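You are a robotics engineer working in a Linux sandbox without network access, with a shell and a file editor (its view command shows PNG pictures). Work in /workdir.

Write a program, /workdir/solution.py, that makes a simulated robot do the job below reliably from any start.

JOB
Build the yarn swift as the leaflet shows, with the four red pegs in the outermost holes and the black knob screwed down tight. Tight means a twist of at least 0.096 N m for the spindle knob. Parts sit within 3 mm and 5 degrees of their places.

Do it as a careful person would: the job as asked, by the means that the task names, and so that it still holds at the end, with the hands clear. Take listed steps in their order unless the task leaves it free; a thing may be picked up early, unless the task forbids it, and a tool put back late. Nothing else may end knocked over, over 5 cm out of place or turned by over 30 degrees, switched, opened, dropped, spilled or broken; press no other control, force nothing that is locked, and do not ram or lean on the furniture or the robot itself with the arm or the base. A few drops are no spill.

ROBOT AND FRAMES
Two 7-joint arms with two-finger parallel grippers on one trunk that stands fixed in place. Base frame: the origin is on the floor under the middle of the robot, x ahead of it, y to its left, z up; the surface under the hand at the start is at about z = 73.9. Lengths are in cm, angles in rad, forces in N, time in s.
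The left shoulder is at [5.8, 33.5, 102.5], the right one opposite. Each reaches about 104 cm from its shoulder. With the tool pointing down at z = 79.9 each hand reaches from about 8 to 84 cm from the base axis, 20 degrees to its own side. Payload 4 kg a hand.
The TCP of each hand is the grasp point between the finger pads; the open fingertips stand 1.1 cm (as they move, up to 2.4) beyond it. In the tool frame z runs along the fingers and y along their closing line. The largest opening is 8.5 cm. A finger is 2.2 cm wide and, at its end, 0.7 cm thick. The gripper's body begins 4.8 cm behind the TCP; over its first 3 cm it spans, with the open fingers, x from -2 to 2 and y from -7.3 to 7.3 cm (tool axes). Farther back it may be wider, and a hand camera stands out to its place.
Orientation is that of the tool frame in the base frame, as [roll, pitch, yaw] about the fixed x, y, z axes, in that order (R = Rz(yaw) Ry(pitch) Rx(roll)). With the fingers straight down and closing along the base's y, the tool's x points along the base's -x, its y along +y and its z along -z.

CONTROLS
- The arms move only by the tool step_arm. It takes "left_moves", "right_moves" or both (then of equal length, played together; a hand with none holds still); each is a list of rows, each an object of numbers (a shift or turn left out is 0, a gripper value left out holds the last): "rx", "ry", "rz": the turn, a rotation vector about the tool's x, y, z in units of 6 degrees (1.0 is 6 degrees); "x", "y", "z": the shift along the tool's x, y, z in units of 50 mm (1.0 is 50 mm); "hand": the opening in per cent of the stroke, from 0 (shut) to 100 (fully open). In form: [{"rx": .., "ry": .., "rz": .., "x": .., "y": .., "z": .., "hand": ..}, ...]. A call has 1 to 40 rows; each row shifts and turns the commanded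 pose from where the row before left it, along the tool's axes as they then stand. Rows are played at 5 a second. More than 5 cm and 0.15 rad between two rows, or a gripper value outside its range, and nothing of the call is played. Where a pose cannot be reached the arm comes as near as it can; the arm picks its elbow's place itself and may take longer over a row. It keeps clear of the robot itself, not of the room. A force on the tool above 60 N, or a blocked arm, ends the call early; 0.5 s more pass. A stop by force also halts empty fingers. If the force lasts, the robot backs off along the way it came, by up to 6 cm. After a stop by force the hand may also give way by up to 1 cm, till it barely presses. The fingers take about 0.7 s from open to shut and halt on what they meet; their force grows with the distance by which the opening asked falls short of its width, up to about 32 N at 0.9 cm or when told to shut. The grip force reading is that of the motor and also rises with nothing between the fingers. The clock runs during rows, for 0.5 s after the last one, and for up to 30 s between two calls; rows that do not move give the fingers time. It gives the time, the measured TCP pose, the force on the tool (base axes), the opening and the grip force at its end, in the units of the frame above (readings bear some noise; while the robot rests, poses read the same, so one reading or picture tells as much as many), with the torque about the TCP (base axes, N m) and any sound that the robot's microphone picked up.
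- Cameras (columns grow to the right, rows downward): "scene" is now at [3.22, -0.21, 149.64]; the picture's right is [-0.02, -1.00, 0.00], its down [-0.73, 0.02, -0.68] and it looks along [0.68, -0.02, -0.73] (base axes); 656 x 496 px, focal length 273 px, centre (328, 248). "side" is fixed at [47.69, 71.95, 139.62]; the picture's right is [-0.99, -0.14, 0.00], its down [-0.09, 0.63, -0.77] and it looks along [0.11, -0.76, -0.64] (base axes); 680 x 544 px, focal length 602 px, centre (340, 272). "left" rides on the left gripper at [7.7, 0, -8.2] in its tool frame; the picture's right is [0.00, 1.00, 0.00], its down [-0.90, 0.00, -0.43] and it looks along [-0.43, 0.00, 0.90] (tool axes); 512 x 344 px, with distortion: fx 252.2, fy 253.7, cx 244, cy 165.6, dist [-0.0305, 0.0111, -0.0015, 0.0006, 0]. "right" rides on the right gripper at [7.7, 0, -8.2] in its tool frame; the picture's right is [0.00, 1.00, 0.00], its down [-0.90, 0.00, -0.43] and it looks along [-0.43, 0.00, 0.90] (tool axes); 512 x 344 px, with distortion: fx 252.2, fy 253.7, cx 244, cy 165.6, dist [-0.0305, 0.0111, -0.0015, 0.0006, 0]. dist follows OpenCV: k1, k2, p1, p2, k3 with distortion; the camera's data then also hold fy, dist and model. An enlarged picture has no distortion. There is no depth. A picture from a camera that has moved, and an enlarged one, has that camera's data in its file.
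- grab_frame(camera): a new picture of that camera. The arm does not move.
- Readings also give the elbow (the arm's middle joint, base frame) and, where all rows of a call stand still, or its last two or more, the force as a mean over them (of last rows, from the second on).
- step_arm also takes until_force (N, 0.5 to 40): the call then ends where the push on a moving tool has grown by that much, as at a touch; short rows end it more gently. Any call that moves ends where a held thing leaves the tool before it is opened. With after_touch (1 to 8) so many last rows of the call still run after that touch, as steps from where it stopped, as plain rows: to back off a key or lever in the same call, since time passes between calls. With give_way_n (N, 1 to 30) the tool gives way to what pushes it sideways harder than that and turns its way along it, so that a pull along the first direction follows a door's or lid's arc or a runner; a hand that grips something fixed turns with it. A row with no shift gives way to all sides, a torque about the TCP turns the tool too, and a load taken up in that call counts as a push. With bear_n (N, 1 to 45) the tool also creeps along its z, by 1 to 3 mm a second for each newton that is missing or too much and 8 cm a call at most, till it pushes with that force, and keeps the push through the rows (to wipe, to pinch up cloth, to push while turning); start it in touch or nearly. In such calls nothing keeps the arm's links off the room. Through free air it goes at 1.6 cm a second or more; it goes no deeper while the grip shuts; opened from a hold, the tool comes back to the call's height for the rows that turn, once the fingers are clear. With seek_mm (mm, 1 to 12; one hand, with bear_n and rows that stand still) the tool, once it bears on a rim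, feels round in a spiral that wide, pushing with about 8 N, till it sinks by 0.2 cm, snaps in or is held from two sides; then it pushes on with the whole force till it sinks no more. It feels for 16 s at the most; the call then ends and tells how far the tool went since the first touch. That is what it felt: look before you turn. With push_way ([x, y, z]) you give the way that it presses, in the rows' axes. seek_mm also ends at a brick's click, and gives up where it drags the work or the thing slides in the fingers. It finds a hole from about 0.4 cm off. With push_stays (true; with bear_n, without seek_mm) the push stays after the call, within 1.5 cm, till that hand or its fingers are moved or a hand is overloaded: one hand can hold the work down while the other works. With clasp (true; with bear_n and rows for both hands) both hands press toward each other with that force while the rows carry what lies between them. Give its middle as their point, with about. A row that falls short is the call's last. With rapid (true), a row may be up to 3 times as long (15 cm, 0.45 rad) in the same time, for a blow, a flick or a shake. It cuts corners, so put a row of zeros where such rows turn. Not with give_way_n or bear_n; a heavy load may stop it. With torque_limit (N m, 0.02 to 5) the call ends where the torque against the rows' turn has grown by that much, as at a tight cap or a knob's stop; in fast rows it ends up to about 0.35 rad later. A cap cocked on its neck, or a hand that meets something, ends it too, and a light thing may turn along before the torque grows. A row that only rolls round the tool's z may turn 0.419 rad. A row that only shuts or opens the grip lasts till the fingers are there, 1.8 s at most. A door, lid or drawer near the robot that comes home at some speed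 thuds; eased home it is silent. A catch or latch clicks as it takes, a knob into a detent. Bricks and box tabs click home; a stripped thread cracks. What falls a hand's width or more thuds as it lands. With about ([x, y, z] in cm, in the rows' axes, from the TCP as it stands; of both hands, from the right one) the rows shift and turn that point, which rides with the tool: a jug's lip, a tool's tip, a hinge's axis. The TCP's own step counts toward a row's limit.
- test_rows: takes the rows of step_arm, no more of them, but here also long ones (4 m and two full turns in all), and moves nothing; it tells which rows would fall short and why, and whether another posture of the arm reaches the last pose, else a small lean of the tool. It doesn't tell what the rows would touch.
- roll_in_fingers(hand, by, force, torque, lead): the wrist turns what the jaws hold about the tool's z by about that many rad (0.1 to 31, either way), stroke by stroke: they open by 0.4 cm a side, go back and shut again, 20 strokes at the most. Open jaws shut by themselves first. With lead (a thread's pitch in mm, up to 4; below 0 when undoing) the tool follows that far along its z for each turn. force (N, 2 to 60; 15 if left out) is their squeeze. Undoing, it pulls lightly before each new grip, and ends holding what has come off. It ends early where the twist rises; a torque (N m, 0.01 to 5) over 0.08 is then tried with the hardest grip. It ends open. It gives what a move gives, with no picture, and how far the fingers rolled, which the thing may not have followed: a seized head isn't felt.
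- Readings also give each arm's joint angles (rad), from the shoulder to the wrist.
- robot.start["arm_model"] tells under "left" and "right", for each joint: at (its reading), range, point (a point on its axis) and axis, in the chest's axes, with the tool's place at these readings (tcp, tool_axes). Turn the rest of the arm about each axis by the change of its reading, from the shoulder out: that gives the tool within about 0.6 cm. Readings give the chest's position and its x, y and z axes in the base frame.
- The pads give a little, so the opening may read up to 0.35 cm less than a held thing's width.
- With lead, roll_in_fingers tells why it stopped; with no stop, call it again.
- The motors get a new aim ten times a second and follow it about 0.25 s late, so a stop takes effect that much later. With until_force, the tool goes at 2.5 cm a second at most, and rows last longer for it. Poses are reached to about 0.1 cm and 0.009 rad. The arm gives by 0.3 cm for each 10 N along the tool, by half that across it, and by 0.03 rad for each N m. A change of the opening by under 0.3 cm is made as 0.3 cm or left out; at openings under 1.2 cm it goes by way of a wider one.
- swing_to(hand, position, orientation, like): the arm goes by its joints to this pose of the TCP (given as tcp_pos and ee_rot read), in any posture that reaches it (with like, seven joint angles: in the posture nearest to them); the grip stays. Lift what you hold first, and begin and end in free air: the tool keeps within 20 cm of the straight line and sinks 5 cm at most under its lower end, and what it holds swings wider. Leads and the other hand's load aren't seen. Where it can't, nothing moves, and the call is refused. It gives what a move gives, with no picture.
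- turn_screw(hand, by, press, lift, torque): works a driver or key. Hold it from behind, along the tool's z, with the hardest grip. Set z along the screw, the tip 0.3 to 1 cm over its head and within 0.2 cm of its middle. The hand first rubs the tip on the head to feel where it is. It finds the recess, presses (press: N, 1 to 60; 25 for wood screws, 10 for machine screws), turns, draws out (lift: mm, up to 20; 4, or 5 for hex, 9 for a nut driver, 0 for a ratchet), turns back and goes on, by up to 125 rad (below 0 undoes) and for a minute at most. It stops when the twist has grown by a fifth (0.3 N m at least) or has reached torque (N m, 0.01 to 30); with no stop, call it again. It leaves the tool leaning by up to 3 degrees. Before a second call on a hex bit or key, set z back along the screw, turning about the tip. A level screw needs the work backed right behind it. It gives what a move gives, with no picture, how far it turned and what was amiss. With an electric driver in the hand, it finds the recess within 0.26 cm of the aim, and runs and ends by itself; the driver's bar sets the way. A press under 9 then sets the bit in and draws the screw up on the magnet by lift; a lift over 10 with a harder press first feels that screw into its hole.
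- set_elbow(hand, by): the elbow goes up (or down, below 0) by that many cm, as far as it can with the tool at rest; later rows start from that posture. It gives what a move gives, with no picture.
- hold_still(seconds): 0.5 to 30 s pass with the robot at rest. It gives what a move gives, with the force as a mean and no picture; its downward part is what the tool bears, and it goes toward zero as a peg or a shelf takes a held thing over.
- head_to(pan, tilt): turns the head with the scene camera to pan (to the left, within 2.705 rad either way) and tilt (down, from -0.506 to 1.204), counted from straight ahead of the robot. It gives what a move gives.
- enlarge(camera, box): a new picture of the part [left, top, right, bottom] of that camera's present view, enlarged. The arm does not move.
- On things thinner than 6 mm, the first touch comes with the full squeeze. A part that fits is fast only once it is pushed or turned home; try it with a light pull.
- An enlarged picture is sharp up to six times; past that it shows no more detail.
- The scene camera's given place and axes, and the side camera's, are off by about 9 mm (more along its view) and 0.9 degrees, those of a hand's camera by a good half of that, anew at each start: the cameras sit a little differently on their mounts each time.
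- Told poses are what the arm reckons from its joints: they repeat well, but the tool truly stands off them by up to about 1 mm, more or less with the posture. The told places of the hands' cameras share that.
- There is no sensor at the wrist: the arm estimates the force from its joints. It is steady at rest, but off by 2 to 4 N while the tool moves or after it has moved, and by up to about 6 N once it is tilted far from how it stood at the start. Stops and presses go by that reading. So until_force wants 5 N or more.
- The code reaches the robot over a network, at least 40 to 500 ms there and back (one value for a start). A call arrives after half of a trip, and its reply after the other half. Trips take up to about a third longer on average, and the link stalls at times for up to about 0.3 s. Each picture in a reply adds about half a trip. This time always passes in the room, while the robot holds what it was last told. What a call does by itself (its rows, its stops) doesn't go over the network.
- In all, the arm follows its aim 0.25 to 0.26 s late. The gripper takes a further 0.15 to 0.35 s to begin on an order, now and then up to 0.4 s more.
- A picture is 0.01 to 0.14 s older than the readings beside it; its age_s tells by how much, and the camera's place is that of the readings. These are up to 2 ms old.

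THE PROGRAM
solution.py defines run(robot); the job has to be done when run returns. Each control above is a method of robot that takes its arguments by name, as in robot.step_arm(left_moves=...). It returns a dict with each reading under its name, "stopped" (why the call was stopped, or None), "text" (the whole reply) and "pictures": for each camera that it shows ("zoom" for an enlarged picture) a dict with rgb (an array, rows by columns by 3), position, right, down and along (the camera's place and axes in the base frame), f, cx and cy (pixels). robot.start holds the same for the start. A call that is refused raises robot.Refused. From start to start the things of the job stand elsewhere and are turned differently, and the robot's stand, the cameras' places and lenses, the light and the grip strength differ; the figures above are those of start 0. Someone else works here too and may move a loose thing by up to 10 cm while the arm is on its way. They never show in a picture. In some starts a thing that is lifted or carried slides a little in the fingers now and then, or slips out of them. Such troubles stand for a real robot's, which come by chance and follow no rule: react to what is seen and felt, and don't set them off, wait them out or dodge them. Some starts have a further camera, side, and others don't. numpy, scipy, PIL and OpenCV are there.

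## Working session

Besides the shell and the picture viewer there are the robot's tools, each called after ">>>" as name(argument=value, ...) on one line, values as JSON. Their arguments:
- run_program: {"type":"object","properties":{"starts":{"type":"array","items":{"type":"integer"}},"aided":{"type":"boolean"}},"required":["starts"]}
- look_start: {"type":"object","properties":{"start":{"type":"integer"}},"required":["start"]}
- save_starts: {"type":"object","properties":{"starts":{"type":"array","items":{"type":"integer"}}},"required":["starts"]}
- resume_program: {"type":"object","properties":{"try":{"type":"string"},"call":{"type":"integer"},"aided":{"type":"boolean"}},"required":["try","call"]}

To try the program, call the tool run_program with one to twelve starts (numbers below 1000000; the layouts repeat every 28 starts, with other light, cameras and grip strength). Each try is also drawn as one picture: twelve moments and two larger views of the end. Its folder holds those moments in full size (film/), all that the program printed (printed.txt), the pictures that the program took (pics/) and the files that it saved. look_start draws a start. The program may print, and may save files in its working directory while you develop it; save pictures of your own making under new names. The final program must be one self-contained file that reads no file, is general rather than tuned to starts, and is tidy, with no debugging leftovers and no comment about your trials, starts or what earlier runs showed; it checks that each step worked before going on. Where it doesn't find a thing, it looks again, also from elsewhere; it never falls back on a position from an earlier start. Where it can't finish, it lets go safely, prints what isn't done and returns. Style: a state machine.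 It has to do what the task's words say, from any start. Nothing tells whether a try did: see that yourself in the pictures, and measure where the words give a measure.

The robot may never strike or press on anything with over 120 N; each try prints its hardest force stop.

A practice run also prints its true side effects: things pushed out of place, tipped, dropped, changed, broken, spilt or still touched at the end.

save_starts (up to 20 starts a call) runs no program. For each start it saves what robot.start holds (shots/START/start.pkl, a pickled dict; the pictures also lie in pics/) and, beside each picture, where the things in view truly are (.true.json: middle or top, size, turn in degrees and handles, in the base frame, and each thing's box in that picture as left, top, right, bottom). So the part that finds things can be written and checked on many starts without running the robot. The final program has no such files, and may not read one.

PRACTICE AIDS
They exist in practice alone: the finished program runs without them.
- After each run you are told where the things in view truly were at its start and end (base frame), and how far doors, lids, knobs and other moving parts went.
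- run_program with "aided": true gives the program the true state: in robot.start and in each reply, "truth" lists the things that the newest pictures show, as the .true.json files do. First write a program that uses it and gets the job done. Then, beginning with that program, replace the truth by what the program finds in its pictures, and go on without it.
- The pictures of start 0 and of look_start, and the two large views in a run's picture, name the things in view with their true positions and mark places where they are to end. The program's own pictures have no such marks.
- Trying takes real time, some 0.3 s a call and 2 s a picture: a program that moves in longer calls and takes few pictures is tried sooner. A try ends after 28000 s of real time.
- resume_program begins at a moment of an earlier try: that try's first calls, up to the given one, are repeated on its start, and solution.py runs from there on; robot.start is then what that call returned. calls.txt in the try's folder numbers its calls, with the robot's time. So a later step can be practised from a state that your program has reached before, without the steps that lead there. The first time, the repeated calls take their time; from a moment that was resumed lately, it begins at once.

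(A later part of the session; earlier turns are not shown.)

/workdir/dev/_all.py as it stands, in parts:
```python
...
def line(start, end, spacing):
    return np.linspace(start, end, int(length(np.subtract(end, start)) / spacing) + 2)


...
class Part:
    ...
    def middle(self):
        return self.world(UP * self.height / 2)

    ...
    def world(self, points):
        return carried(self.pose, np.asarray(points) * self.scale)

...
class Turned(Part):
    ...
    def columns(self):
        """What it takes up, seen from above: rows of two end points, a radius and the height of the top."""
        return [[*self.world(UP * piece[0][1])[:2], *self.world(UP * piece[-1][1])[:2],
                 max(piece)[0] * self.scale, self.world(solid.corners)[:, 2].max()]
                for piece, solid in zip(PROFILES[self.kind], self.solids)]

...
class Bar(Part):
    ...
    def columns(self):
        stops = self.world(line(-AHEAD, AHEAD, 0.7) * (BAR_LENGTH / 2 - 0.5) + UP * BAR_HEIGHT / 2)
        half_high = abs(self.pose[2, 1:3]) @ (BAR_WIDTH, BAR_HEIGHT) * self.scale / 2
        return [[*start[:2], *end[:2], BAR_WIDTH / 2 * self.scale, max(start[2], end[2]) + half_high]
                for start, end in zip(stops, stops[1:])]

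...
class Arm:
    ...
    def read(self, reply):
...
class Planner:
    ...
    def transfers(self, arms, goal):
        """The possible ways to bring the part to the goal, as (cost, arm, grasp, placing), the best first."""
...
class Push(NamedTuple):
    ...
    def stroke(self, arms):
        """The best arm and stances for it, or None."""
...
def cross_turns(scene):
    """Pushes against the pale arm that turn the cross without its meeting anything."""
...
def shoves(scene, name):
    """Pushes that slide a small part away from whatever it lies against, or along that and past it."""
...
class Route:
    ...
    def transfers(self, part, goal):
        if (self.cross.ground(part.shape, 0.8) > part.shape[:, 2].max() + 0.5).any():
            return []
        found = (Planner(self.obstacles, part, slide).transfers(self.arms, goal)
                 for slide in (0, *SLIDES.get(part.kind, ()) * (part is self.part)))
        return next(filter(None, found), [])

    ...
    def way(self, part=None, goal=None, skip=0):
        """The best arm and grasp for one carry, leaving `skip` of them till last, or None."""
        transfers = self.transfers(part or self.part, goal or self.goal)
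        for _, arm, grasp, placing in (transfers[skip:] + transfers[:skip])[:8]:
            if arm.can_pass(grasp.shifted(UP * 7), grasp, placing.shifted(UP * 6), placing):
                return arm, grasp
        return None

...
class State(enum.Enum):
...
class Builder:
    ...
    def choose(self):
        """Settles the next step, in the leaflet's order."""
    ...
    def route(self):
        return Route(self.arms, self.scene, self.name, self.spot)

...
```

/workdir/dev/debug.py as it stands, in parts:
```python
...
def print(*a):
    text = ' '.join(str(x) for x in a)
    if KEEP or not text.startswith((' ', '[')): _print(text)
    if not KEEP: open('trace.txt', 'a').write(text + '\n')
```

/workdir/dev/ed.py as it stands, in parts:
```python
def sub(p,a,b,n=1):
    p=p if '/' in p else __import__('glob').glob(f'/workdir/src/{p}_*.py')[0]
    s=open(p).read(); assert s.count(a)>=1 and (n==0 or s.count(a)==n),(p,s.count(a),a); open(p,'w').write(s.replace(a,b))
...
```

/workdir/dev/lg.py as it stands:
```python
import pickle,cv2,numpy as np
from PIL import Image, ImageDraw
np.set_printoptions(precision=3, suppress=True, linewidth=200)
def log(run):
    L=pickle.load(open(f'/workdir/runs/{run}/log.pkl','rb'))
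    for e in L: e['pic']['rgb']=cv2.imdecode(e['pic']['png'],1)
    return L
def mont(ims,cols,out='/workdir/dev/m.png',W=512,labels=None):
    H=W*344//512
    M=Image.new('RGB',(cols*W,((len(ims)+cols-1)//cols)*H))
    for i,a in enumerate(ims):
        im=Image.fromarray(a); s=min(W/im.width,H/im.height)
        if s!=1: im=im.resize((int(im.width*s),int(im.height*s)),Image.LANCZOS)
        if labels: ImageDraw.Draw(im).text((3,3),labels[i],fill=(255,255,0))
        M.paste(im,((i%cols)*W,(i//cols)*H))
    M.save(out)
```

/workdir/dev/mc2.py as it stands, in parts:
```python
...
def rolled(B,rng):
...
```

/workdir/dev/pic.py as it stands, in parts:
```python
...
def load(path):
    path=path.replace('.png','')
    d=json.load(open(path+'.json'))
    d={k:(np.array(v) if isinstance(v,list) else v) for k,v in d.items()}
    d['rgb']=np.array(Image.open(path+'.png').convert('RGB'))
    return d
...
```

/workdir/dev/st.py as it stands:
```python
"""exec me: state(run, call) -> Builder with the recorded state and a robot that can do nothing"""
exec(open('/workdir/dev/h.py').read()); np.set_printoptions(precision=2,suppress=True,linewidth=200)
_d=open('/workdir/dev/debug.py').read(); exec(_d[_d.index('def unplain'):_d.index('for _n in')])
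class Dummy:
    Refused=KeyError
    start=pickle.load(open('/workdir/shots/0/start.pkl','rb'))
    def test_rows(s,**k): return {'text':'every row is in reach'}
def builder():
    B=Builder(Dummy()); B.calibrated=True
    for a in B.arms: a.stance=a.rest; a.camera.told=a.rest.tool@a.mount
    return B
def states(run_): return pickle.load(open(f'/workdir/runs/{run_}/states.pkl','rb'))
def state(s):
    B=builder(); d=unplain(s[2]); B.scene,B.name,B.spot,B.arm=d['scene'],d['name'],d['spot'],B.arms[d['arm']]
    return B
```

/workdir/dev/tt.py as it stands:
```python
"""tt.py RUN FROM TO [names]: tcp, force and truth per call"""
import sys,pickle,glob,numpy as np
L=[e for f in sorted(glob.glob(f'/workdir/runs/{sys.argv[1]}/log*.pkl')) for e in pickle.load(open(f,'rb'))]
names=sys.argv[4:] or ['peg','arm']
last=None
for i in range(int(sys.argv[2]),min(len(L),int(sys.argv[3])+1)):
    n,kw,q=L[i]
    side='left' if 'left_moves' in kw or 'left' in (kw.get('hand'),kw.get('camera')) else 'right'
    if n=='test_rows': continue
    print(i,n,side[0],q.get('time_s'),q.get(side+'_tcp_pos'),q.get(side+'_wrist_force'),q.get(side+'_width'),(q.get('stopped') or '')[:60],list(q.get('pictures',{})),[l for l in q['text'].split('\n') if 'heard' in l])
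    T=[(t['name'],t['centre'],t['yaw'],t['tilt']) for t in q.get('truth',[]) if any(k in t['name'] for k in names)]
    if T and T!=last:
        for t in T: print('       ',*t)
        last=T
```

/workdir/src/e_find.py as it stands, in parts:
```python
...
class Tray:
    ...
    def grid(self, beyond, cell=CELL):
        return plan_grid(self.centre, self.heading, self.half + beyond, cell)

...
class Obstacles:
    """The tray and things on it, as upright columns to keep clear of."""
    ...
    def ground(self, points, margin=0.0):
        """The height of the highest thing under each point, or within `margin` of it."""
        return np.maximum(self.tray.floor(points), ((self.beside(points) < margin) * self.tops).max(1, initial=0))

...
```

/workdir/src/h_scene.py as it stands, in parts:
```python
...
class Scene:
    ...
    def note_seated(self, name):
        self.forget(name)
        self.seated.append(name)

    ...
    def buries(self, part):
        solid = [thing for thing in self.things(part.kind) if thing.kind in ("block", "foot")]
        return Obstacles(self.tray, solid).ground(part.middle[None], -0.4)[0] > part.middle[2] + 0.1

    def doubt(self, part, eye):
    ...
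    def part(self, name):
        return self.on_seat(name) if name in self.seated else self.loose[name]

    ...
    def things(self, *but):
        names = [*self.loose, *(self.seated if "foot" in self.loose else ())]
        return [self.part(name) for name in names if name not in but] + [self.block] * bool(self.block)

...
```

```bash
cd /workdir && cat src/e_find.py
```

```text
# ---------------------------------------------------------------- the work place

CELL = 0.25  # cm a pixel in views from above
WORK_PLACE = np.array([62.0, 0.0, 0.0])  # the middle of what both arms reach
TRAY_HALF, RIM_HEIGHT, RIM_WIDTH, TRAY_FLOOR = (15.0, 40.5), 0.45, 0.9, 0.6
BEHIND_TRAY = 15  # unless a part lies farther, the hands keep within this of the tray's far side, clear of the leaflet

# Red, green and blue against the mat's; the spread in the logs of red over green, blue over green and brightness.
COLOURS = {
    "foot": ((2.33, 1.56, 1.33), (0.17, 0.2, 0.3)),
    "pale": ((2.33, 1.56, 1.33), (0.17, 0.2, 0.3)),
    "dark": ((1.2, 0.77, 0.8), (0.2, 0.2, 0.3)),
    "collar": ((2.4, 2.05, 2.55), (0.14, 0.2, 0.35)),
    "knob": ((0.72, 0.6, 0.77), (0.14, 0.15, 0.65)),
    "peg": ((1.5, 0.38, 0.38), (0.42, 9, 0.85)),
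}


def tones(rgb):
    logs = np.log(rgb + 6)
    return np.stack([logs[..., 0] - logs[..., 1], logs[..., 2] - logs[..., 1], np.log(rgb.mean(-1) + 6)], -1)


def likeness(rgb, mat, kind):
    """How well colours suit a kind of thing, which may be overexposed, in a light that gives the mat this colour."""
    ratios, spread = COLOURS[kind]
    gaps = [length((tones(rgb) - tones(np.minimum(mat * ratios * light, 255))) / spread) for light in (1, 1.2)]
    return np.exp(-0.5 * np.min(gaps, axis=0) ** 2).astype(np.float32)


def plan_grid(centre, heading, half, cell=CELL):
    """Places on a level rectangle, as a picture whose columns run along `heading`."""
    along, across = np.meshgrid(*[cell * np.arange(-int(size / cell), int(size / cell) + 1) for size in half],
                                indexing="ij")
    return centre + along[..., None] * level(heading) + across[..., None] * level(heading + np.pi / 2)


def best_run(weights):
    """The run of cells over the middle whose weights add up to the most."""
    sums, middle = np.cumsum(np.r_[0, weights]), len(weights) // 2
    return slice(sums[:middle].argmin(), middle + sums[middle:].argmax())


class Tray:
    """The green mat: its middle, the heading of its short side and its half sizes."""

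    def __init__(self, view, height):
        self.centre, self.heading, self.half = WORK_PLACE + UP * height, 0.0, np.array(TRAY_HALF)
        glare = cv2.dilate(view.rgb[..., 0], np.ones((3, 3))) > 225
        red, blue = np.moveaxis(tones(view.rgb), -1, 0)[:2] + glare
        self.fit_middle(view, -np.minimum(np.maximum(red, blue + 0.12), 0.2))
        for step in (self.fit_middle, self.fit_sides):
            mat = view.project(self.grid(0))
            step(view, (red < np.percentile(view.sample(mat, red), 30) + 0.13)
                 & (blue < np.percentile(view.sample(mat, blue), 60) + 0.15))
        if max(abs(self.half / TRAY_HALF - 1)) > 0.13:
            raise Setback("the tray is not seen whole")

    def fit_middle(self, view, green):
        """Moves to where, within the arms' reach, a rectangle of the mat's size stands out most."""
        grid = plan_grid(WORK_PLACE + UP * self.centre[2], 0, (40, 85), 0.5)
        seen, best = view.sample(view.project(grid), green.astype(np.float32)), 0
        in_reach = (abs(grid - WORK_PLACE)[..., :2] < (24, 48)).all(-1)
        for heading in np.arange(-40, 41, 2) * DEG:
            margin = (self.half - abs(plan_grid(np.zeros(3), -heading, (50, 50), 0.5))[..., :2]).min(-1)
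            inner, outer = margin > 0, (margin < 0) & (margin > -5)
            contrast = cv2.filter2D(seen, -1, inner / inner.sum() - outer / outer.sum()) * in_reach
            if contrast.max() > best:
                best, self.centre, self.heading = contrast.max(), grid.reshape(-1, 3)[contrast.argmax()], heading

    def fit_sides(self, view, green):
        """Becomes the rectangle near by that takes in the most green and the least else."""
        centre, best = self.centre, 0
        for heading in self.heading + np.arange(-5, 5.1, 0.2) * DEG:
            grid = plan_grid(centre, heading, np.add(TRAY_HALF, (2, 4)))
            votes = view.sample(view.project(grid), green.astype(np.float32)) - 0.2
            columns = best_run(votes.sum(0))
            rows = best_run(votes[:, columns].sum(1))
            if votes[rows, columns].sum() > best:
                best, inside = votes[rows, columns].sum(), grid[rows, columns]
                self.centre, self.heading, self.half = inside.mean((0, 1)), heading, np.r_[inside.shape[:2]] * CELL / 2

    @property
    def pose(self):
        return pose(self.centre, turn(UP * self.heading))

    def grid(self, beyond, cell=CELL):
        return plan_grid(self.centre, self.heading, self.half + beyond, cell)

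    def margin(self, points):
        """How far inside the rim the points lie."""
        return (self.half - abs((points - self.centre) @ turn(UP * self.heading))[..., :2]).min(-1)

    def behind(self, points):
        """How far beyond the far side the farthest of the points lies."""
        return ((points - self.centre) @ level(self.heading)).max() - self.half[0]

    def floor(self, points):
        """The height of the mat, the rim or the table under the points."""
        margin = self.margin(points)
        return self.centre[2] + np.where(margin > 0, 0, np.where(margin > -RIM_WIDTH, RIM_HEIGHT, -TRAY_FLOOR))

    def surfaced(self, part, eye):
        """A part that was fitted too deep, brought up onto the mat or the table along the line of sight."""
        sunk = self.centre[2] - TRAY_FLOOR * (self.margin(part.shape).min() < -RIM_WIDTH) - part.shape[:, 2].min()
        return part.moved((eye - part.middle) * max(sunk, 0) / (eye - part.middle)[2])


class Obstacles:
    """The tray and things on it, as upright columns to keep clear of."""

    def __init__(self, tray, things, behind=BEHIND_TRAY):
        rows = np.array([column for thing in things for column in thing.columns()]).reshape(-1, 6)
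        self.starts, ends, self.behind = rows[:, :2] @ (1, 1j), rows[:, 2:4] @ (1, 1j), behind
        self.tray, self.runs, self.radii, self.tops = tray, ends - self.starts + 1e-6, rows[:, 4], rows[:, 5]

    def beside(self, points):
        """How far each point lies outside each column, seen from above."""
        offsets = points[:, None, :2] @ (1, 1j) - self.starts
        return abs(offsets - np.clip((offsets * self.runs ** -1).real, 0, 1) * self.runs) - self.radii

    def room(self, points):
        """The least gap between the points and the columns, with some allowance for sideways errors."""
        behind = self.behind - self.tray.behind(points)
        low = points[points[:, 2] < self.tops.max(initial=0) + 4]
        return np.maximum(self.beside(low) - 0.25, low[:, 2:] - self.tops).min(initial=behind)

    def ground(self, points, margin=0.0):
        """The height of the highest thing under each point, or within `margin` of it."""
        return np.maximum(self.tray.floor(points), ((self.beside(points) < margin) * self.tops).max(1, initial=0))

    def rise(self, points, margin):
        """How far the points have to go up to clear everything by `margin`."""
        return max(0.0, (self.ground(points, margin) + margin - points[:, 2]).max())


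# ---------------------------------------------------------------- finding things

SURE = 0.6  # the share of its outline that has to show of a part in its expected place

# Length, width and height of the patch that each thing makes.
PATCHES = {"foot": (14, 14, 2), "pale": (42, 3.2, 1.5), "dark": (42, 3.2, 1.5),
           "collar": (3.2, 3.2, 1), "knob": (3.2, 3.2, 1.7), "peg": (7, 1.6, 0.9)}
LOOK_ALIKES = {"peg": "peg", "knob": "dark", "collar": "pale"}


def sure(part):
    if part.quality < SURE:
        raise Setback(f"the {part.kind} is not seen clearly")
    return part


def likeliest(fits):
    """Of fits that are made one by one, the first that is clearly right, or else the best, if there is any."""
    best = None
    for part in fits:
        best = part if best is None or part.quality > best.quality else best
        if best.quality > best.clear:
            break
    return best


def patches(kind, view, tray, known, count):
    """Middles and headings of the likeliest patches of the kind's colour and size, apart from known things."""
    long, wide, height = PATCHES[kind]
    mat = tray.grid(-2, 2.0).reshape(-1, 3)
    mat = mat[view.shows(mat, known)]
    if len(mat) < 10:
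        return []
    image = likeness(view.rgb, np.median(view.sample(view.project(mat)[None])[0], axis=0), kind)
    for part in known:
        for corners in (part.world(solid.corners) for solid in part.solids):
            if LOOK_ALIKES.get(kind) == part.kind and view.depth(corners).min() > 3:
                cv2.fillConvexPoly(image, cv2.convexHull(view.project(corners).round().astype(np.int32)), 0)
    grid = tray.grid(BEHIND_TRAY + 5) + UP * height
    above = view.sample(view.project(grid), np.pad(image[1:-1, 1:-1], 1))
    offsets = plan_grid(np.zeros(3), tray.heading, [long / 2 + 1.75] * 2)
    headings = np.arange(0, np.pi, wide / long / 2) if long > wide else np.zeros(1)
    scores = []
    for heading in headings:
        along, across = abs(offsets @ level(heading)), abs(offsets @ level(heading + np.pi / 2))
        outside = np.hypot(np.maximum(along - (long - wide) / 2, 0), across) - wide / 2
        inner, outer = outside < -0.2, (outside > 0.4) & (outside < 1.5)
        scores.append(cv2.filter2D(above, -1, (inner / inner.sum() - outer / outer.sum()).astype(np.float32)))
    score, way = np.max(scores, axis=0) / (1 - np.minimum(tray.margin(grid), 0) / 30), np.argmax(scores, axis=0)
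    found = []
    while len(found) < count and score.max() > 0.12:
        peak = np.unravel_index(score.argmax(), score.shape)
        found.append((grid[peak], headings[way[peak]]))
        along, across = (abs((grid - grid[peak]) @ level(found[-1][1] + quarter)) for quarter in (0, np.pi / 2))
        score[(along < 0.7 * long) & (across < wide)] = 0
    return found


def attitudes(kind, heading):
    """The ways in which a kind of thing may rest, the usual one first: its axes and the height of its middle."""
    def tipped(towards, angle=90):
        return turn(UP * towards) @ turn([0, angle * DEG, 0])

    if kind == "collar":
        return [(np.eye(3), COLLAR_HEIGHT / 2)] + [(tipped(step * 30 * DEG), 1.63) for step in range(6)]
    if kind == "knob":
        return ([(tipped(0, angle), KNOB_HEIGHT / 2) for angle in (0, 180)]
                + [(tipped(step * 30 * DEG, 82), 1.5) for step in range(12)])
    if kind == "peg":
        return [(np.eye(3), PEG_HEIGHT / 2 + 0.1), (tipped(heading), 0.88), (tipped(heading + np.pi), 0.88)]
    if kind == "foot":
        return [(np.eye(3), SPINDLE_TOP / 2)] + [(tipped(step * 60 * DEG, 9), SPINDLE_TOP / 2 + 1) for step in range(6)]
    flat = turn(UP * heading)
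    return [(flat, BAR_HEIGHT / 2)] + [(flat @ turn(AHEAD * roll * DEG), 1.5) for roll in (90, 25, -25, 65, -65)]


def marks(bar, view, hidden_by):
    """For each point on the bar's ends and holes, whether the view shows it."""
    edges = Edges(bar, view, hidden_by)
    on_marks = abs(edges.points[:, 1]) < BAR_WIDTH / 2 - 0.1
    return edges.match(0.06).found[on_marks] if on_marks.any() else np.zeros(0)


def settle_bar(bar, views, shift, hidden_by, height):
    """Fits a bar; since long edges prove little, its ends and holes decide how far along and which way up it lies."""
    axes, tilt = turn(UP * bar.heading), np.array([4 * height, 3 * height, 3 * shift]) * DEG
    best = bar = fit(bar, views, (shift, shift, height), tilt, axes, hidden_by=hidden_by)
    shown, eye = marks(bar, views[0], hidden_by), bar.local(views[0].eye)
    rolls = (0, np.pi) if abs(eye[2] - BAR_HEIGHT / 2) > 0.45 * abs(eye[1]) else (0,)
    for roll in rolls if np.sum(shown - 0.7) < 12 else ():
        twin = bar.moved(spin=turn(roll * bar.pose[:3, 0]), about=bar.middle)
        twin = fit(twin, views, (2.5, shift / 2, height / 2), tilt / 4, axes, hidden_by=hidden_by)
        twin_shown = marks(twin, views[0], hidden_by)
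        if np.sum(twin_shown - 0.6) > np.sum(shown - 0.6) + 3:
            best, shown = twin, twin_shown
    best.quality *= np.sqrt((shown.sum() + 3) / (len(shown) + 5))
    return best


def settle(part, views, shift, hidden_by, height=0.3):
    """Fits a part that rests somewhere near where it is thought to be."""
    if isinstance(part, Bar):
        return settle_bar(part, views, shift, hidden_by, height)
    spread = (shift, shift, height)
    if abs(part.axis[2]) > 0.998:
        plumb = part.moved(spin=turn(np.cross(part.axis, UP * part.axis[2])), about=part.middle)
        return fit(plumb, views, spread, hidden_by=hidden_by)
    return fit(part, views, spread, np.array([5, 5, 10]) * DEG, turn(UP * bearing(part.axis)), hidden_by=hidden_by)


def fit_whole_bar(bar, view, shift, axes):
    """Fits a bar that may be a hole or more out of place along its length."""
    step = (HOLE_PLACES[1] - HOLE_PLACES[0]) * bar.pose[:3, 0]
    for sides in ([0], [-1, 0, 1], [0]):
        bar = max((fit(bar.moved(side * step), [view], shift, [1.2 * DEG] * 3, axes) for side in sides),
                  key=lambda part: part.quality)
    return bar


def candidates(kind, patch, view, scene):
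    """Fits of the kind at a patch, in each attitude and on each surface along that line of sight."""
    (spot, heading), known, scale = patch, scene.things(), scene.scale
    ground = Obstacles(scene.tray, [thing for thing in known if thing.kind not in ("collar", "knob", "peg")]).ground
    surfaces = sorted({*ground(line(spot, view.on_plane(view.project(spot), spot[2] + 10), 1.0)).round(1)})
    for (axes, height), surface in itertools.product(attitudes(kind, heading), surfaces):
        part = new_part(kind, pose(axes=axes), scale)
        over_patch = (SPINDLE_TOP / 2 - PATCHES[kind][2]) * (kind == "foot")
        middle = view.on_plane(view.project(spot), surface + height * scale - over_patch)
        if abs(ground(middle[None], 0.5)[0] - surface) < 1.6:
            part = part.moved(middle + UP * over_patch - part.middle)
            part = settle(part, [view], 0.7, known, 1.2 if isinstance(part, Bar) else 0.4)
            part = scene.tray.surfaced(part, view.eye)
            part.quality -= scene.doubt(part, view.eye) + 0.4 * max(0, 0.75 - view.shows(part.shape, known).mean())
            yield part


def search(camera, whole, kind, scene):
    """A thing of this kind that the camera sees apart from the known ones, or None."""
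    long, wide, _ = PATCHES[kind]

    def fits():
        for patch in patches(kind, whole, scene.tray, scene.things(), 3):
            ends = patch[0] + np.outer((-1, 1), level(patch[1])) * (long - wide) / 2
            view = camera.look(np.vstack([around(end, wide / 2 + 1.5) for end in ends]))
            yield from candidates(kind, patch, view, scene)

    part = likeliest(fits())
    return part if part and part.quality > part.likely else None
```

```bash
cd /workdir && cat dev/mk.sh dev/x_drop.py dev/p1.py dev/c2.py; cat dev/ed.py
```

```text
#!/bin/sh
# mk.sh [dev [extra files]] : builds solution.py
cd /workdir; cat src/[a-y]_*.py > solution.py
if [ "$1" = dev ]; then shift; cat dev/debug.py "$@" >> solution.py; fi
python3 -m py_compile solution.py && wc -l solution.py

# ---- DEV: fault injection, to practise the recovery from a lost load
DROP_P = dict(foot=0.4, collar=0.2, pale=0.4, dark=0.6, knob=0.3, peg=0.2)
DROP = dict(left=None, done=set())
def prelude(B):
    global RNG
    RNG = np.random.default_rng(int(B.robot.start['pictures']['scene']['rgb'].astype(int).sum()) + globals().get('SEED', 0))
_fetch = Builder.fetch
def _fetch2(self):
    DROP['left'] = None
    r = _fetch(self)
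    if self.name not in DROP['done'] and RNG.random() < DROP_P[kind_of(self.name)]:
        DROP['left'] = RNG.uniform(2, (2 if self.name == 'foot' else 8) + length((self.goal().place - self.arm.held.place)[:2]))
    DROP['done'].add(self.name)
    return r
Builder.fetch = _fetch2
_pw = Builder.post_watcher
def _pw2(self):
    DROP['left'] = None
    return _pw(self)
Builder.post_watcher = _pw2
_play = Arm.play
def _play2(self, rows, touch=None):
    if self.load and DROP['left'] is not None and not touch:
        for k, r in enumerate(rows):
            DROP['left'] -= 5 * length([r['x'], r['y'], r['z']])
            if DROP['left'] < 0 and k < 38:
                DROP['left'] = None
                rows = [dict(r) for r in rows[:k + 1]]
                rows[max(0, k - 1)]['hand'] = float(100 * (self.opening + 0.8) / WIDE_OPEN)
                self.step(rows + [row()] * 2); self.step([{'hand': 0}])
                print(f'INJECTED DROP {self.load.kind} at {self.stance.place} call {len(REC.log) - 1}')
                self.check_load()
                raise Setback('still held after the injected drop')
    return _play(self, rows, touch)
Arm.play = _play2
"""planner dry run on the true layouts"""
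exec(open('/workdir/dev/h.py').read())
class Fake:
    Refused=KeyError
    def test_rows(s,**k): return {'text':'every row is in reach'}
    def __init__(s,n): s.start=pickle.load(open(f'/workdir/shots/{n}/start.pkl','rb'))
def world(n):
    B=Builder(Fake(n)); e=shot_truth(n); s=tscale([e]); B.calibrated=True
    T=Tray.__new__(Tray); S=B.scene=Scene(T,s)
    for k in('foot','collar','pale','dark','knob'): S.loose[k]=tpart(tr(e,k)[0],k,s)
    for i,t in enumerate(tr(e,'peg')): S.loose[f'peg {i+1}']=tpart(t,'peg',s)
    f=tr(e,'foot')[0]; T.heading=(f['yaw']+90)*DEG; T.centre=S.loose['foot'].place-6*level(T.heading); T.half=np.array([14.85,40.1])*s
    S.note_block()
    for a in B.arms: a.stance=a.rest
    return B
def uv(B,p): return ((p-B.scene.tray.centre)@turn(UP*B.scene.tray.heading))[:2].round(0).astype(int).tolist()
def dry(B,tag,upto=None):
    t0=time.time(); out=[]; S=B.scene
    for _ in range(14):
        st=B.choose()
        if st is State.TIGHTEN: S.tight=True; out.append('screw %.0f'%min(a.span(S.loose['foot'].place) for a in B.arms)); continue
        if st is State.DETOUR: B.aim=lambda *a: False; st=B.detour(); out.append('DETOUR')
        if st is not State.FETCH or (upto and B.name.startswith(upto)): break
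        c,arm,g,p=B.route().transfers(S.loose[B.name],B.goal())[0]
        w=''
        if not B.spot:
            seat=SEATS[B.name]; m=seat.mouth(S.part(seat.base)); L=lookouts(B.arms[arm is B.arms[0]],m,p.heading,S.tray,S.things(B.name))
            w=' W%.0f/%.0f/%d'%(nearest(L[0].heading-p.heading-np.pi/2,0,np.pi)/DEG,length((L[0].place-m)[:2]),len(L)) if L else ' WNONE'
        out.append('%s%s %s%.0f/%.0f c%.1f'%(B.name.replace(' ',''),uv(B,B.spot.place) if B.spot else '',arm.side[0],g.lean/DEG,p.lean/DEG,c)+w)
        if B.spot: S.loose[B.name]=B.goal()
        else: S.forget(B.name); S.seated.append(B.name)
    if tag is not None: print(tag,' | '.join(out),'%.1fs'%(time.time()-t0))
if __name__=='__main__' and sys.argv[0].endswith('p1.py'):
  for n in [int(x) for x in sys.argv[1:]] or range(20):
    try: dry(world(n),n)
    except Setback as x: print(n,'FAIL',x)
"""c2.py RUN [calls]: replays the head's part of recorded surveys with the present source"""
import sys; A=sys.argv[1:]; sys.argv=['x']
exec(open('/workdir/dev/st.py').read())
import functools
@functools.lru_cache(3)
def chunk(run_,k): return pickle.load(open(f'/workdir/runs/{run_}/log{k:02d}.pkl','rb'))
def entry(run_,n): return chunk(run_,n//150)[n%150]
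class Replay:
    def __init__(s,run_,a,b):
        s.E=[]
        for n in range(a,b):
            try: e=entry(run_,n)
            except Exception: break
            if e[0]=='enlarge' and e[1]['camera']=='scene': s.E.append(e)
    def enlarge(s,camera,box):
        def score(e):
            b=e[1]['box']; i=max(0,min(b[2],box[2])-max(b[0],box[0]))*max(0,min(b[3],box[3])-max(b[1],box[1])); a=(box[2]-box[0])*(box[3]-box[1]); c=(b[2]-b[0])*(b[3]-b[1])
            return (i/a)**3*i/c
        e=max(s.E,key=score); s.score=score(e); s.truth=e[2].get('truth',[])
        p=e[2]['pictures']['zoom']; return {'pictures':{'zoom':{**p,'rgb':cv2.imdecode(p['png'],1)}}}
def te(r,truth):
    ts=[t for t in truth if r.kind in t['name']]
    if not ts: return None
    t=min(ts,key=lambda t:length(r.middle-t['centre'])); return r.middle-t['centre'],t['tilt'],round(np.degrees(np.arccos(min(1,r.axis[2]))),1)
if __name__=='__main__':
  ims=[];lb=[]
  for run_ in [a for a in A if 'start' in a]:
    S=states(run_); want=[int(a) for a in A if a.isdigit()]
    for s,nx in zip(S,S[1:]+[(S[-1][0]+60,)]):
        if s[1]!='survey' or want and s[0] not in want: continue
        B=state(s); d=unplain(s[2]); B.head.error=d['head']; R=B.head.robot=Replay(run_,s[0],nx[0]+1)
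        if not R.E: continue
        whole=B.head.look(); T=R.truth
        try: t=Tray(whole,B.scene.tray.centre[2]); out=f'tray {length(t.centre-B.scene.tray.centre):.2f} {(t.heading-B.scene.tray.heading)*40:.2f}'
        except Setback as x: out=str(x)
        first=[x for x in S if x[1]=='choose'][0]; S0=state(first).scene; S0.note_block(); B.scene.block=S0.block
        if 'tray' not in A:
          if out.startswith('tray'): B.scene.note_tray(t)
          if 'pale' in B.scene.seated and 'foot' in B.scene.loose:
            try: B.find_cross(whole); out+=f" cross {te(B.scene.part('pale'),T)}"
            except Setback as x: out+=' cross: '+str(x)
          for name in B.scene.missing():
            t0=time.time(); B.look_for([name],B.head,whole); p=B.scene.loose.get(name)
            out+=f'\n    {name}: '+(f'q{p.quality:.2f} {te(p,T)}' if p else 'NONE')+f' {time.time()-t0:.1f}s pic{R.score:.2f}'
            if p and 'v' in A: ims.append(draw(B.head.look(p.shape),[p],B.scene.things(name))); lb.append(f'{run_} {s[0]} {name}')
        print(run_,s[0],out,flush=True)
  if ims: mont(ims,min(3,len(ims)),W=640,labels=lb)
def sub(p,a,b,n=1):
    p=p if '/' in p else __import__('glob').glob(f'/workdir/src/{p}_*.py')[0]
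    s=open(p).read(); assert s.count(a)>=1 and (n==0 or s.count(a)==n),(p,s.count(a),a); open(p,'w').write(s.replace(a,b))
def cut(p,a,b,new=''):
    p=p if '/' in p else __import__('glob').glob(f'/workdir/src/{p}_*.py')[0]; s=open(p).read(); i=s.index(a); j=s.index(b,i); open(p,'w').write(s[:i]+new+s[j:])
```

```bash
cd /workdir && dev/mk.sh dev && (timeout 500 python3 dev/c2.py 041_start177 2>&1 | head -30)
```

```text
2319 solution.py
041_start177 52 tray 0.09 0.09
    foot: q0.97 (array([ 0.  ,  0.03, -0.02]), 0, np.float64(0.0)) 0.1s pic0.91
    collar: q0.86 (array([-0.01, -0.01,  0.03]), 0, np.float64(0.0)) 0.1s pic0.88
    knob: q0.96 (array([0.05, 0.  , 0.02]), 0, np.float64(0.0)) 0.1s pic0.91
    peg 1: q0.84 (array([ 0.21,  0.14, -0.22]), 0, np.float64(0.0)) 0.3s pic0.68
    peg 2: q0.86 (array([ 0.22,  0.17, -0.22]), 0, np.float64(0.0)) 0.3s pic0.73
    peg 3: q0.86 (array([ 0.3 ,  0.09, -0.22]), 0, np.float64(0.0)) 0.3s pic0.73
    peg 4: q0.79 (array([ 0.19,  0.06, -0.16]), 0, np.float64(0.0)) 0.3s pic0.70
041_start177 87 tray 0.09 0.09
041_start177 154 tray 0.09 0.09
041_start177 187 tray 0.09 0.09
    pale: q0.90 (array([ 0.22,  0.08, -0.22]), 8, np.float64(7.5)) 0.6s pic0.73
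041_start177 262 tray 0.08 0.23 cross (array([-0.  ,  0.07, -0.01]), 0, np.float64(0.0))
041_start177 293 tray 0.08 0.23 cross (array([-0.  ,  0.07, -0.01]), 0, np.float64(0.0))
    dark: q0.98 (array([-0.1 , -0.02,  0.17]), 0, np.float64(0.9)) 0.5s pic0.74
041_start177 364 tray 0.21 0.23 cross (array([-0.  ,  0.17, -0.01]), 0, np.float64(0.0))
041_start177 394 tray 0.21 0.23 cross (array([-0.  ,  0.17, -0.01]), 0, np.float64(0.0))
    knob: q0.98 (array([ 0.01, -0.05,  0.02]), 0, np.float64(0.0)) 0.1s pic0.94
041_start177 462 tray 0.21 0.23 cross (array([-0.  ,  0.17, -0.01]), 0, np.float64(0.0))
041_start177 490 tray 0.21 0.23 cross (array([0.13, 0.11, 0.  ]), 0, np.float64(0.0))
041_start177 587 tray 0.21 0.23 cross (array([0.13, 0.11, 0.  ]), 0, np.float64(0.0))
041_start177 678 tray 0.21 0.23 cross (array([0.13, 0.11, 0.  ]), 0, np.float64(0.0))
041_start177 777 tray 0.21 0.23 cross (array([0.13, 0.11, 0.  ]), 0, np.float64(0.0))
041_start177 836 tray 0.21 0.23 cross (array([0.13, 0.21, 0.  ]), 0, np.float64(0.0))
041_start177 892 tray 0.21 0.23 cross (array([0.13, 0.21, 0.  ]), 0, np.float64(0.0))
041_start177 947 tray 0.08 0.09 cross (array([0.03, 0.11, 0.  ]), 0, np.float64(0.0))
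041_start177 1003 tray 0.21 0.23 cross (array([0.23, 0.21, 0.  ]), 0, np.float64(0.0))
041_start177 1059 tray 0.08 0.09 cross (array([0.23, 0.01, 0.  ]), 0, np.float64(0.0))
041_start177 1114 tray 0.21 0.23 cross (array([0.23, 0.01, 0.  ]), 0, np.float64(0.0))
041_start177 1170 tray 0.21 0.23 cross (array([0.23, 0.21, 0.  ]), 0, np.float64(0.0))
```

```bash
cd /workdir && (timeout 500 python3 dev/c2.py 041_start182 2>&1 | head -60)
```

```text
041_start182 55 tray 0.00 -0.08
    foot: q0.97 (array([ 0.01,  0.01, -0.01]), 0, np.float64(0.0)) 0.1s pic1.00
    collar: q0.94 (array([-0.06,  0.04, -0.06]), 0, np.float64(0.0)) 0.1s pic1.00
    knob: q0.90 (array([-0.07,  0.09,  0.03]), 0, np.float64(0.0)) 0.1s pic1.00
    peg 1: q0.78 (array([ 0.22,  0.25, -0.2 ]), 0, np.float64(0.0)) 0.3s pic0.94
    peg 2: q0.83 (array([ 0.22,  0.19, -0.21]), 0, np.float64(0.0)) 0.3s pic0.96
    peg 3: q0.80 (array([ 0.26,  0.13, -0.21]), 0, np.float64(0.0)) 0.3s pic1.00
    peg 4: q0.81 (array([ 0.26,  0.19, -0.21]), 0, np.float64(0.0)) 0.3s pic1.00
041_start182 121 tray 0.13 -0.08
041_start182 194 tray 0.28 0.20 cross (array([ 0.11, -0.09, -0.05]), 0, np.float64(0.0))
041_start182 225 tray 0.28 0.06 cross (array([ 0.11, -0.09, -0.05]), 0, np.float64(0.0))
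    dark: q0.96 (array([-0.17,  0.05,  0.13]), 0, np.float64(1.2)) 0.6s pic0.98
041_start182 306 tray 0.28 0.20 cross (array([ 0.11,  0.01, -0.05]), 0, np.float64(0.0))
041_start182 375 tray 0.28 0.20 cross (array([ 0.11,  0.01, -0.05]), 0, np.float64(0.0))
041_start182 403 tray 0.28 0.20 cross (array([-0.04, -0.07,  0.01]), 0, np.float64(0.0))
041_start182 440 tray 0.28 0.06 cross (array([-0.04, -0.07,  0.01]), 0, np.float64(0.0))
    peg 1: q0.79 (array([ 1.78,  1.03, -1.69]), 92, np.float64(93.5)) 0.5s pic1.00
041_start182 542 tray 0.28 0.06 cross (array([-0.04, -0.07,  0.01]), 0, np.float64(0.0))
041_start182 638 tray 0.28 0.06 cross (array([-0.04, -0.07,  0.01]), 0, np.float64(0.0))
041_start182 664 tray 0.28 0.06 cross (array([-0.04, -0.07,  0.01]), 0, np.float64(0.0))
041_start182 682 tray 0.28 0.06 cross (array([-0.04, -0.07,  0.01]), 0, np.float64(0.0))
041_start182 825 tray 0.28 0.06 cross (array([-0.04, -0.07,  0.01]), 0, np.float64(0.0))
041_start182 884 tray 0.28 0.20 cross (array([-0.14,  0.03,  0.01]), 0, np.float64(0.0))
041_start182 941 tray 0.28 0.06 cross (array([-0.04,  0.03,  0.01]), 0, np.float64(0.0))
041_start182 997 tray 0.28 0.06 cross (array([-0.14,  0.03,  0.01]), 0, np.float64(0.0))
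041_start182 1053 tray 0.28 0.06 cross (array([-0.14,  0.03,  0.01]), 0, np.float64(0.0))
041_start182 1109 tray 0.28 0.06 cross (array([-0.04,  0.03,  0.01]), 0, np.float64(0.0))
041_start182 1165 tray 0.28 0.06 cross (array([ 0.06, -0.17,  0.01]), 0, np.float64(0.0))
041_start182 1186 tray 0.28 0.06 cross (array([ 0.06, -0.17,  0.01]), 0, np.float64(0.0))
    peg 1: q0.63 (array([ 0.32, -0.06,  0.01]), 90, np.float64(89.2)) 0.7s pic0.03
041_start182 1201 tray 0.28 0.06 cross (array([ 0.06, -0.17,  0.01]), 0, np.float64(0.0))
    peg 1: q0.63 (array([ 0.33, -0.05,  0.01]), 90, np.float64(89.2)) 0.7s pic0.03
    peg 2: NONE 0.8s pic0.35
041_start182 1217 tray 0.28 0.06 cross (array([ 0.06, -0.17,  0.01]), 0, np.float64(0.0))
    peg 1: q0.87 (array([-0.02, -0.02,  0.05]), 90, np.float64(89.1)) 0.4s pic1.00
    peg 2: NONE 0.6s pic1.00
    peg 3: NONE 0.6s pic1.00
041_start182 1247 tray 0.28 0.06 cross (array([ 0.06, -0.17,  0.01]), 0, np.float64(0.0))
    peg 1: NONE 0.7s pic1.00
041_start182 1447 tray 0.28 0.06 cross (array([ 0.06, -0.17,  0.01]), 0, np.float64(0.0))
041_start182 1507 tray 0.28 0.20 cross (array([-0.14, -0.17,  0.01]), 0, np.float64(0.0))
041_start182 1563 tray 0.28 0.06 cross (array([0.06, 0.03, 0.01]), 0, np.float64(0.0))
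041_start182 1618 tray 0.28 0.06 cross (array([0.06, 0.03, 0.01]), 0, np.float64(0.0))
041_start182 1675 tray 0.28 0.06 cross (array([-0.04, -0.17,  0.01]), 0, np.float64(0.0))
041_start182 1692 tray 0.28 0.06 cross (array([-0.04, -0.17,  0.01]), 0, np.float64(0.0))
041_start182 1746 tray 0.28 0.06 cross (array([0.06, 0.03, 0.01]), 0, np.float64(0.0))
041_start182 1801 tray 0.28 0.06 cross (array([-0.14, -0.07,  0.01]), 0, np.float64(0.0))
041_start182 1858 tray 0.28 0.06 cross (array([-0.14, -0.07,  0.01]), 0, np.float64(0.0))
041_start182 1914 tray 0.28 0.06 cross (array([-0.14, -0.07,  0.01]), 0, np.float64(0.0))
041_start182 1970 tray 0.28 0.06 cross (array([ 0.06, -0.17,  0.01]), 0, np.float64(0.0))
041_start182 2026 tray 0.28 0.06 cross (array([ 0.06, -0.17,  0.01]), 0, np.float64(0.0))
041_start182 2082 tray 0.28 0.06 cross (array([ 0.06, -0.17,  0.01]), 0, np.float64(0.0))
041_start182 2137 tray 0.28 0.20 cross (array([-0.14, -0.07,  0.01]), 0, np.float64(0.0))
041_start182 2193 tray 0.28 0.06 cross (array([-0.14, -0.17,  0.01]), 0, np.float64(0.0))
041_start182 2249 tray 0.28 0.20 cross (array([ 0.06, -0.07,  0.01]), 0, np.float64(0.0))
041_start182 2305 tray 0.28 0.20 cross (array([-0.14, -0.17,  0.01]), 0, np.float64(0.0))
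041_start182 2361 tray 0.28 0.20 cross (array([-0.14, -0.07,  0.01]), 0, np.float64(0.0))
041_start182 2417 tray 0.28 0.06 cross (array([-0.04, -0.17,  0.01]), 0, np.float64(0.0))
041_start182 2472 tray 0.28 0.20 cross (array([-0.04,  0.03,  0.01]), 0, np.float64(0.0))
041_start182 2527 tray 0.28 0.06 cross (array([-0.14, -0.07,  0.01]), 0, np.float64(0.0))
```

```bash
cd /workdir && cat dev/c3.py && python3 dev/c3.py 041_start182 440 "peg 1" 2>&1 | tail -30; python3 dev/tt.py 041_start182 440 442 peg | tail -8
```

```text
import sys; A3=sys.argv[1:]; __name__='x'
exec(open('/workdir/dev/c2.py').read())
run_,n,name=A3[0],int(A3[1]),A3[2]
S=states(run_); i=[k for k,s in enumerate(S) if s[0]==n and s[1]=='survey'][0]; s=S[i]
B=state(s); B.head.error=unplain(s[2])['head']; R=B.head.robot=Replay(run_,n,S[i+1][0]+1); whole=B.head.look(); T=R.truth
S0=state([x for x in S if x[1]=='choose'][0]).scene; S0.note_block(); B.scene.block=S0.block
B.scene.forget(name); kind=kind_of(name); long,wide,_=PATCHES[kind]; out=[]
for patch in patches(kind,whole,B.scene.tray,B.scene.things(),3):
    ends = patch[0] + np.outer((-1, 1), level(patch[1])) * (long - wide) / 2
    view = B.head.look(np.vstack([around(end, wide / 2 + 1.5) for end in ends])); print('patch',patch,R.score)
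    for p in candidates(kind,patch,view,B.scene): print(f'  q{p.quality:.2f}',te(p,T)); out.append((p.quality,p,view))
out.sort(key=lambda x:-x[0])
mont([draw(v,[p],B.scene.things()) for q,p,v in out[:2]],2,W=640,labels=[f'{q:.2f}' for q,_,_ in out[:2]])
patch (array([69.89, 40.54, 75.78]), np.float64(0.1142857142857143)) 1.0
  q0.35 (array([-0.49, -2.15, -0.21]), 0, np.float64(0.0))
  q0.35 (array([-1.69, -2.91,  1.04]), 0, np.float64(0.0))
  q0.79 (array([ 1.78,  1.03, -1.69]), 92, np.float64(93.5))
  q0.74 (array([ 0.68,  0.32, -0.33]), 92, np.float64(96.5))
  q0.20 (array([ 2.86,  0.39, -1.48]), 92, np.float64(88.6))
  q0.22 (array([ 0.86, -0.28, -0.25]), 92, np.float64(87.6))
patch (array([69.74, 38.78, 75.78]), np.float64(0.6857142857142857)) 0.8303448273058309
  q0.17 (array([ 0.21,  1.61, -0.03]), 0, np.float64(0.0))
  q0.22 (array([-0.85, -0.41,  0.91]), 0, np.float64(0.0))
  q0.03 (array([ 2.63, -0.28, -1.3 ]), 92, np.float64(89.4))
  q-0.32 (array([ 1.67, -2.2 ,  0.02]), 92, np.float64(86.9))
  q-0.12 (array([ 1.16,  0.16, -1.09]), 92, np.float64(85.1))
  q-0.36 (array([ 1.82, -2.02,  0.06]), 92, np.float64(90.1))
patch (array([64.94, 39.52, 75.78]), np.float64(0.34285714285714286)) 0.724753502058123
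  q0.29 (array([-2.9 ,  2.36,  0.39]), 0, np.float64(0.0))
  q0.31 (array([1.66, 1.89, 1.72]), 0, np.float64(0.0))
  q-0.48 (array([-2.17,  0.42, -1.31]), 92, np.float64(90.0))
  q0.16 (array([-3.39, -0.41,  0.12]), 92, np.float64(87.4))
  q0.29 (array([-2.59,  0.83, -1.27]), 92, np.float64(88.5))
  q-0.36 (array([-2.74,  1.62, -2.52]), 0, np.float64(91.0))
440 step_arm l 741.3 [61.35, 39.0, 98.15] [-0.4, 0.8, 1.3] 2.67  [] []
        red swift peg [67.1, 39.1, 77.1] -84.0 92
        red swift peg [66.1, 41.1, 79.4] -87.0 0
        red swift peg [60.6, 35.0, 79.4] -87.0 0
        red swift peg [66.4, 35.3, 79.4] -87.0 0
441 step_arm l 742.9 [61.35, 39.0, 98.14] [-0.2, 0.7, 1.5] 2.67  [] []
```

View /workdir/dev/m.png

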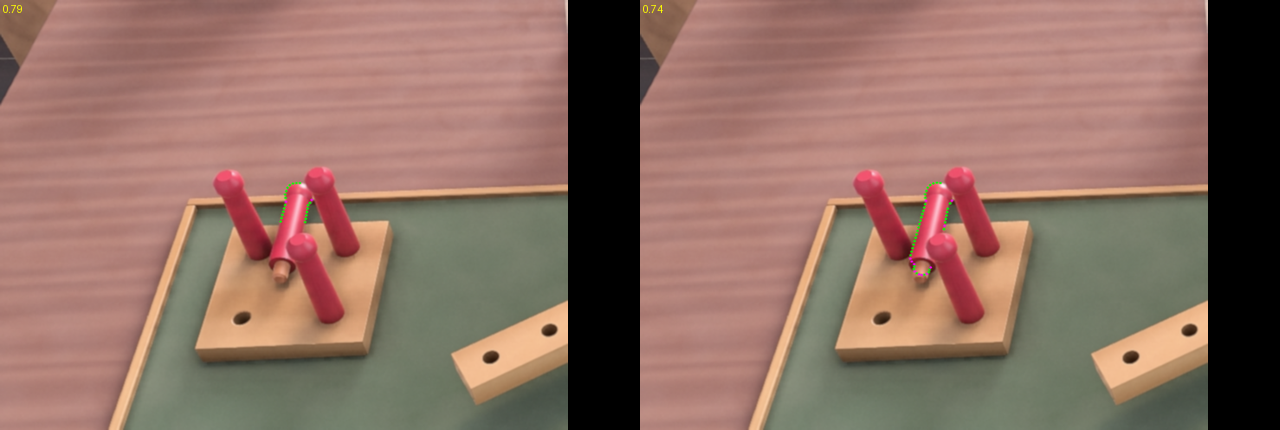

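```bash
cd /workdir && python3 - <<'E'
exec(open('dev/ed.py').read())
sub('h','''        return Obstacles(self.tray, solid).ground(part.middle[None], -0.4)[0] > part.middle[2] + 0.1
''','''        core = part.middle + 0.6 * (part.shape - part.middle)
        return (Obstacles(self.tray, solid).ground(core, -0.4) > core[:, 2] + 0.5).any()
''')
E
dev/mk.sh dev; python3 dev/c3.py 041_start182 440 "peg 1" 2>&1 | head -8; cat dev/h.py | head -20
```

```text
2320 solution.py
patch (array([69.89, 40.54, 75.78]), np.float64(0.1142857142857143)) 1.0
  q0.35 (array([-0.49, -2.15, -0.21]), 0, np.float64(0.0))
  q0.35 (array([-1.69, -2.91,  1.04]), 0, np.float64(0.0))
  q0.54 (array([ 1.78,  1.03, -1.69]), 92, np.float64(93.5))
  q0.74 (array([ 0.68,  0.32, -0.33]), 92, np.float64(96.5))
  q-0.05 (array([ 2.86,  0.39, -1.48]), 92, np.float64(88.6))
  q0.22 (array([ 0.86, -0.28, -0.25]), 92, np.float64(87.6))
patch (array([69.74, 38.78, 75.78]), np.float64(0.6857142857142857)) 0.8303448273058309
import sys,glob,os,pickle,time,json; sys.path.insert(0,'/workdir/dev')
from lg import *
src=''.join(open(f).read() for f in sorted(glob.glob('/workdir/src/[a-y]_*.py')))
open('/workdir/dev/_all.py','w').write(src)
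exec(compile(src,'/workdir/dev/_all.py','exec'))
def tr(e,k): return [t for t in e['truth'] if k in t['name']]
def tscale(L):
    return [t for e in L for t in e['truth'] if 'arm' in t['name']][0]['size'][0]/42
def tpart(t,k,s):
    c=np.array(t['centre']); c[2]-=t['size'][2]/2
    return new_part(k,pose(c,turn(UP*t['yaw']*DEG)),s)
def draw(view,parts,hidden_by=(),g=0.8,k=1):
    im=(255*(np.clip(view.rgb,0,255)/255)**g).astype(np.uint8)
    if k!=1: im=cv2.resize(im,None,fx=k,fy=k)
    for p in parts:
        E=Edges(p,view,hidden_by)
        if not len(E.points): continue
        E.match(0.06); ok=E.found&(abs(E.errors(p))<2)
        for (u,v),o in zip((E.pixels+.5)*k-.5,ok): cv2.circle(im,(int(round(u*16)),int(round(v*16))),12,(0,255,0) if o else (255,0,255),-1,cv2.LINE_AA,4)
    return im
```

```bash
cd /workdir && cat > dev/mc3.py <<'E'
"""mc3.py KIND IT...: why shoves fail"""
import sys; A4=sys.argv[1:]; sys.argv=['x']
src=open('/workdir/dev/mc2.py').read()
exec(src.split("kind=ARGS[0]")[0])
def case(kind,it):
    n=it%20; B=world(n); f=f'/workdir/dev/cache/m2{kind}{n}.pkl'
    if not os.path.exists(f): dry(B,None,kind); pickle.dump((B.scene,B.name),open(f,'wb'))
    B.scene,B.name=pickle.load(open(f,'rb')); S=B.scene; B.spot=None; rng=np.random.default_rng(it); B.aim=lambda *a: False
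    if kind=='peg':
        for k in range(rng.integers(4)): S.note_seated(B.name); B.choose()
    S.loose[B.name]=q=rolled(B,rng)
    while True:
        st=B.choose()
        if st is State.DETOUR: return B
        S.note_seated(B.name)
def picture(B,extra=()):
    S=B.scene; q=S.loose[B.name]; im=np.full((500,500,3),255,np.uint8); c=q.middle
    px=lambda p: (int(250-(p[1]-c[1])*10),int(250-(p[0]-c[0])*10))
    g=S.tray.grid(0); cv2.polylines(im,[np.array([px(p) for p in (g[0,0],g[0,-1],g[-1,-1],g[-1,0])])],True,(0,150,0),2)
    for t in S.things():
        for x0,y0,x1,y1,r,top in t.columns():
            col=(255,0,0) if t is q else {'foot':(200,170,120),'block':(200,200,100),'peg':(150,0,80)}.get(t.kind,(170,170,170))
            o=im.copy(); cv2.line(o,px((x0,y0)),px((x1,y1)),col,int(20*r)); im=cv2.addWeighted(o,.6,im,.4,0)
    for path in extra: cv2.arrowedLine(im,px(path[0]),px(path[-1]),(0,0,255),1)
    return im
if A4 and __name__=='__main__':
  ims=[]
  for it in map(int,A4[1:]):
    B=case(A4[0],it); S=B.scene; R=B.route(); P=list(shoves(S,B.name)); st=[p for p in P if p.stroke(B.arms)]
    print(it,B.name,'at',R.part.middle,'grip',bool(R.way(goal=R.part)),len(R.transfers(R.part,R.part)),'shoves',len(P),'strokes',len(st),'turns',len(list(cross_turns(S))),flush=True)
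    ims.append(picture(B,[p.path for p in st]))
  mont(ims,4,W=400,labels=A4[1:])
E
timeout 550 python3 dev/mc3.py peg 5 31 38 39 47 22 35 41 43 7 8 23
```

```text
5 peg 4 at [72.  20.1 75.6] grip False 0 shoves 27 strokes 0 turns 32
31 peg 4 at [64.9 25.1 74.7] grip False 0 shoves 45 strokes 0 turns 32
38 peg 4 at [58.4 48.6 74.7] grip False 0 shoves 45 strokes 0 turns 32
39 peg 4 at [64.2 36.1 76.3] grip False 0 shoves 57 strokes 0 turns 32
47 peg 4 at [69.  22.5 75.9] grip False 0 shoves 60 strokes 0 turns 32
22 peg 4 at [60.1  9.9 76.2] grip False 0 shoves 33 strokes 0 turns 32
35 peg 4 at [70.6 26.3 75.4] grip False 0 shoves 45 strokes 0 turns 32
41 peg 3 at [71.2  3.3 76.1] grip False 0 shoves 42 strokes 0 turns 32
43 peg 4 at [61.5 -8.9 75.9] grip False 0 shoves 54 strokes 0 turns 32
7 peg 4 at [74.5  7.4 75.9] grip False 0 shoves 42 strokes 1 turns 32
8 peg 4 at [68.7 -8.4 75.9] grip False 0 shoves 12 strokes 0 turns 32
23 peg 4 at [73.3 10.1 75.9] grip False 0 shoves 51 strokes 6 turns 32
```

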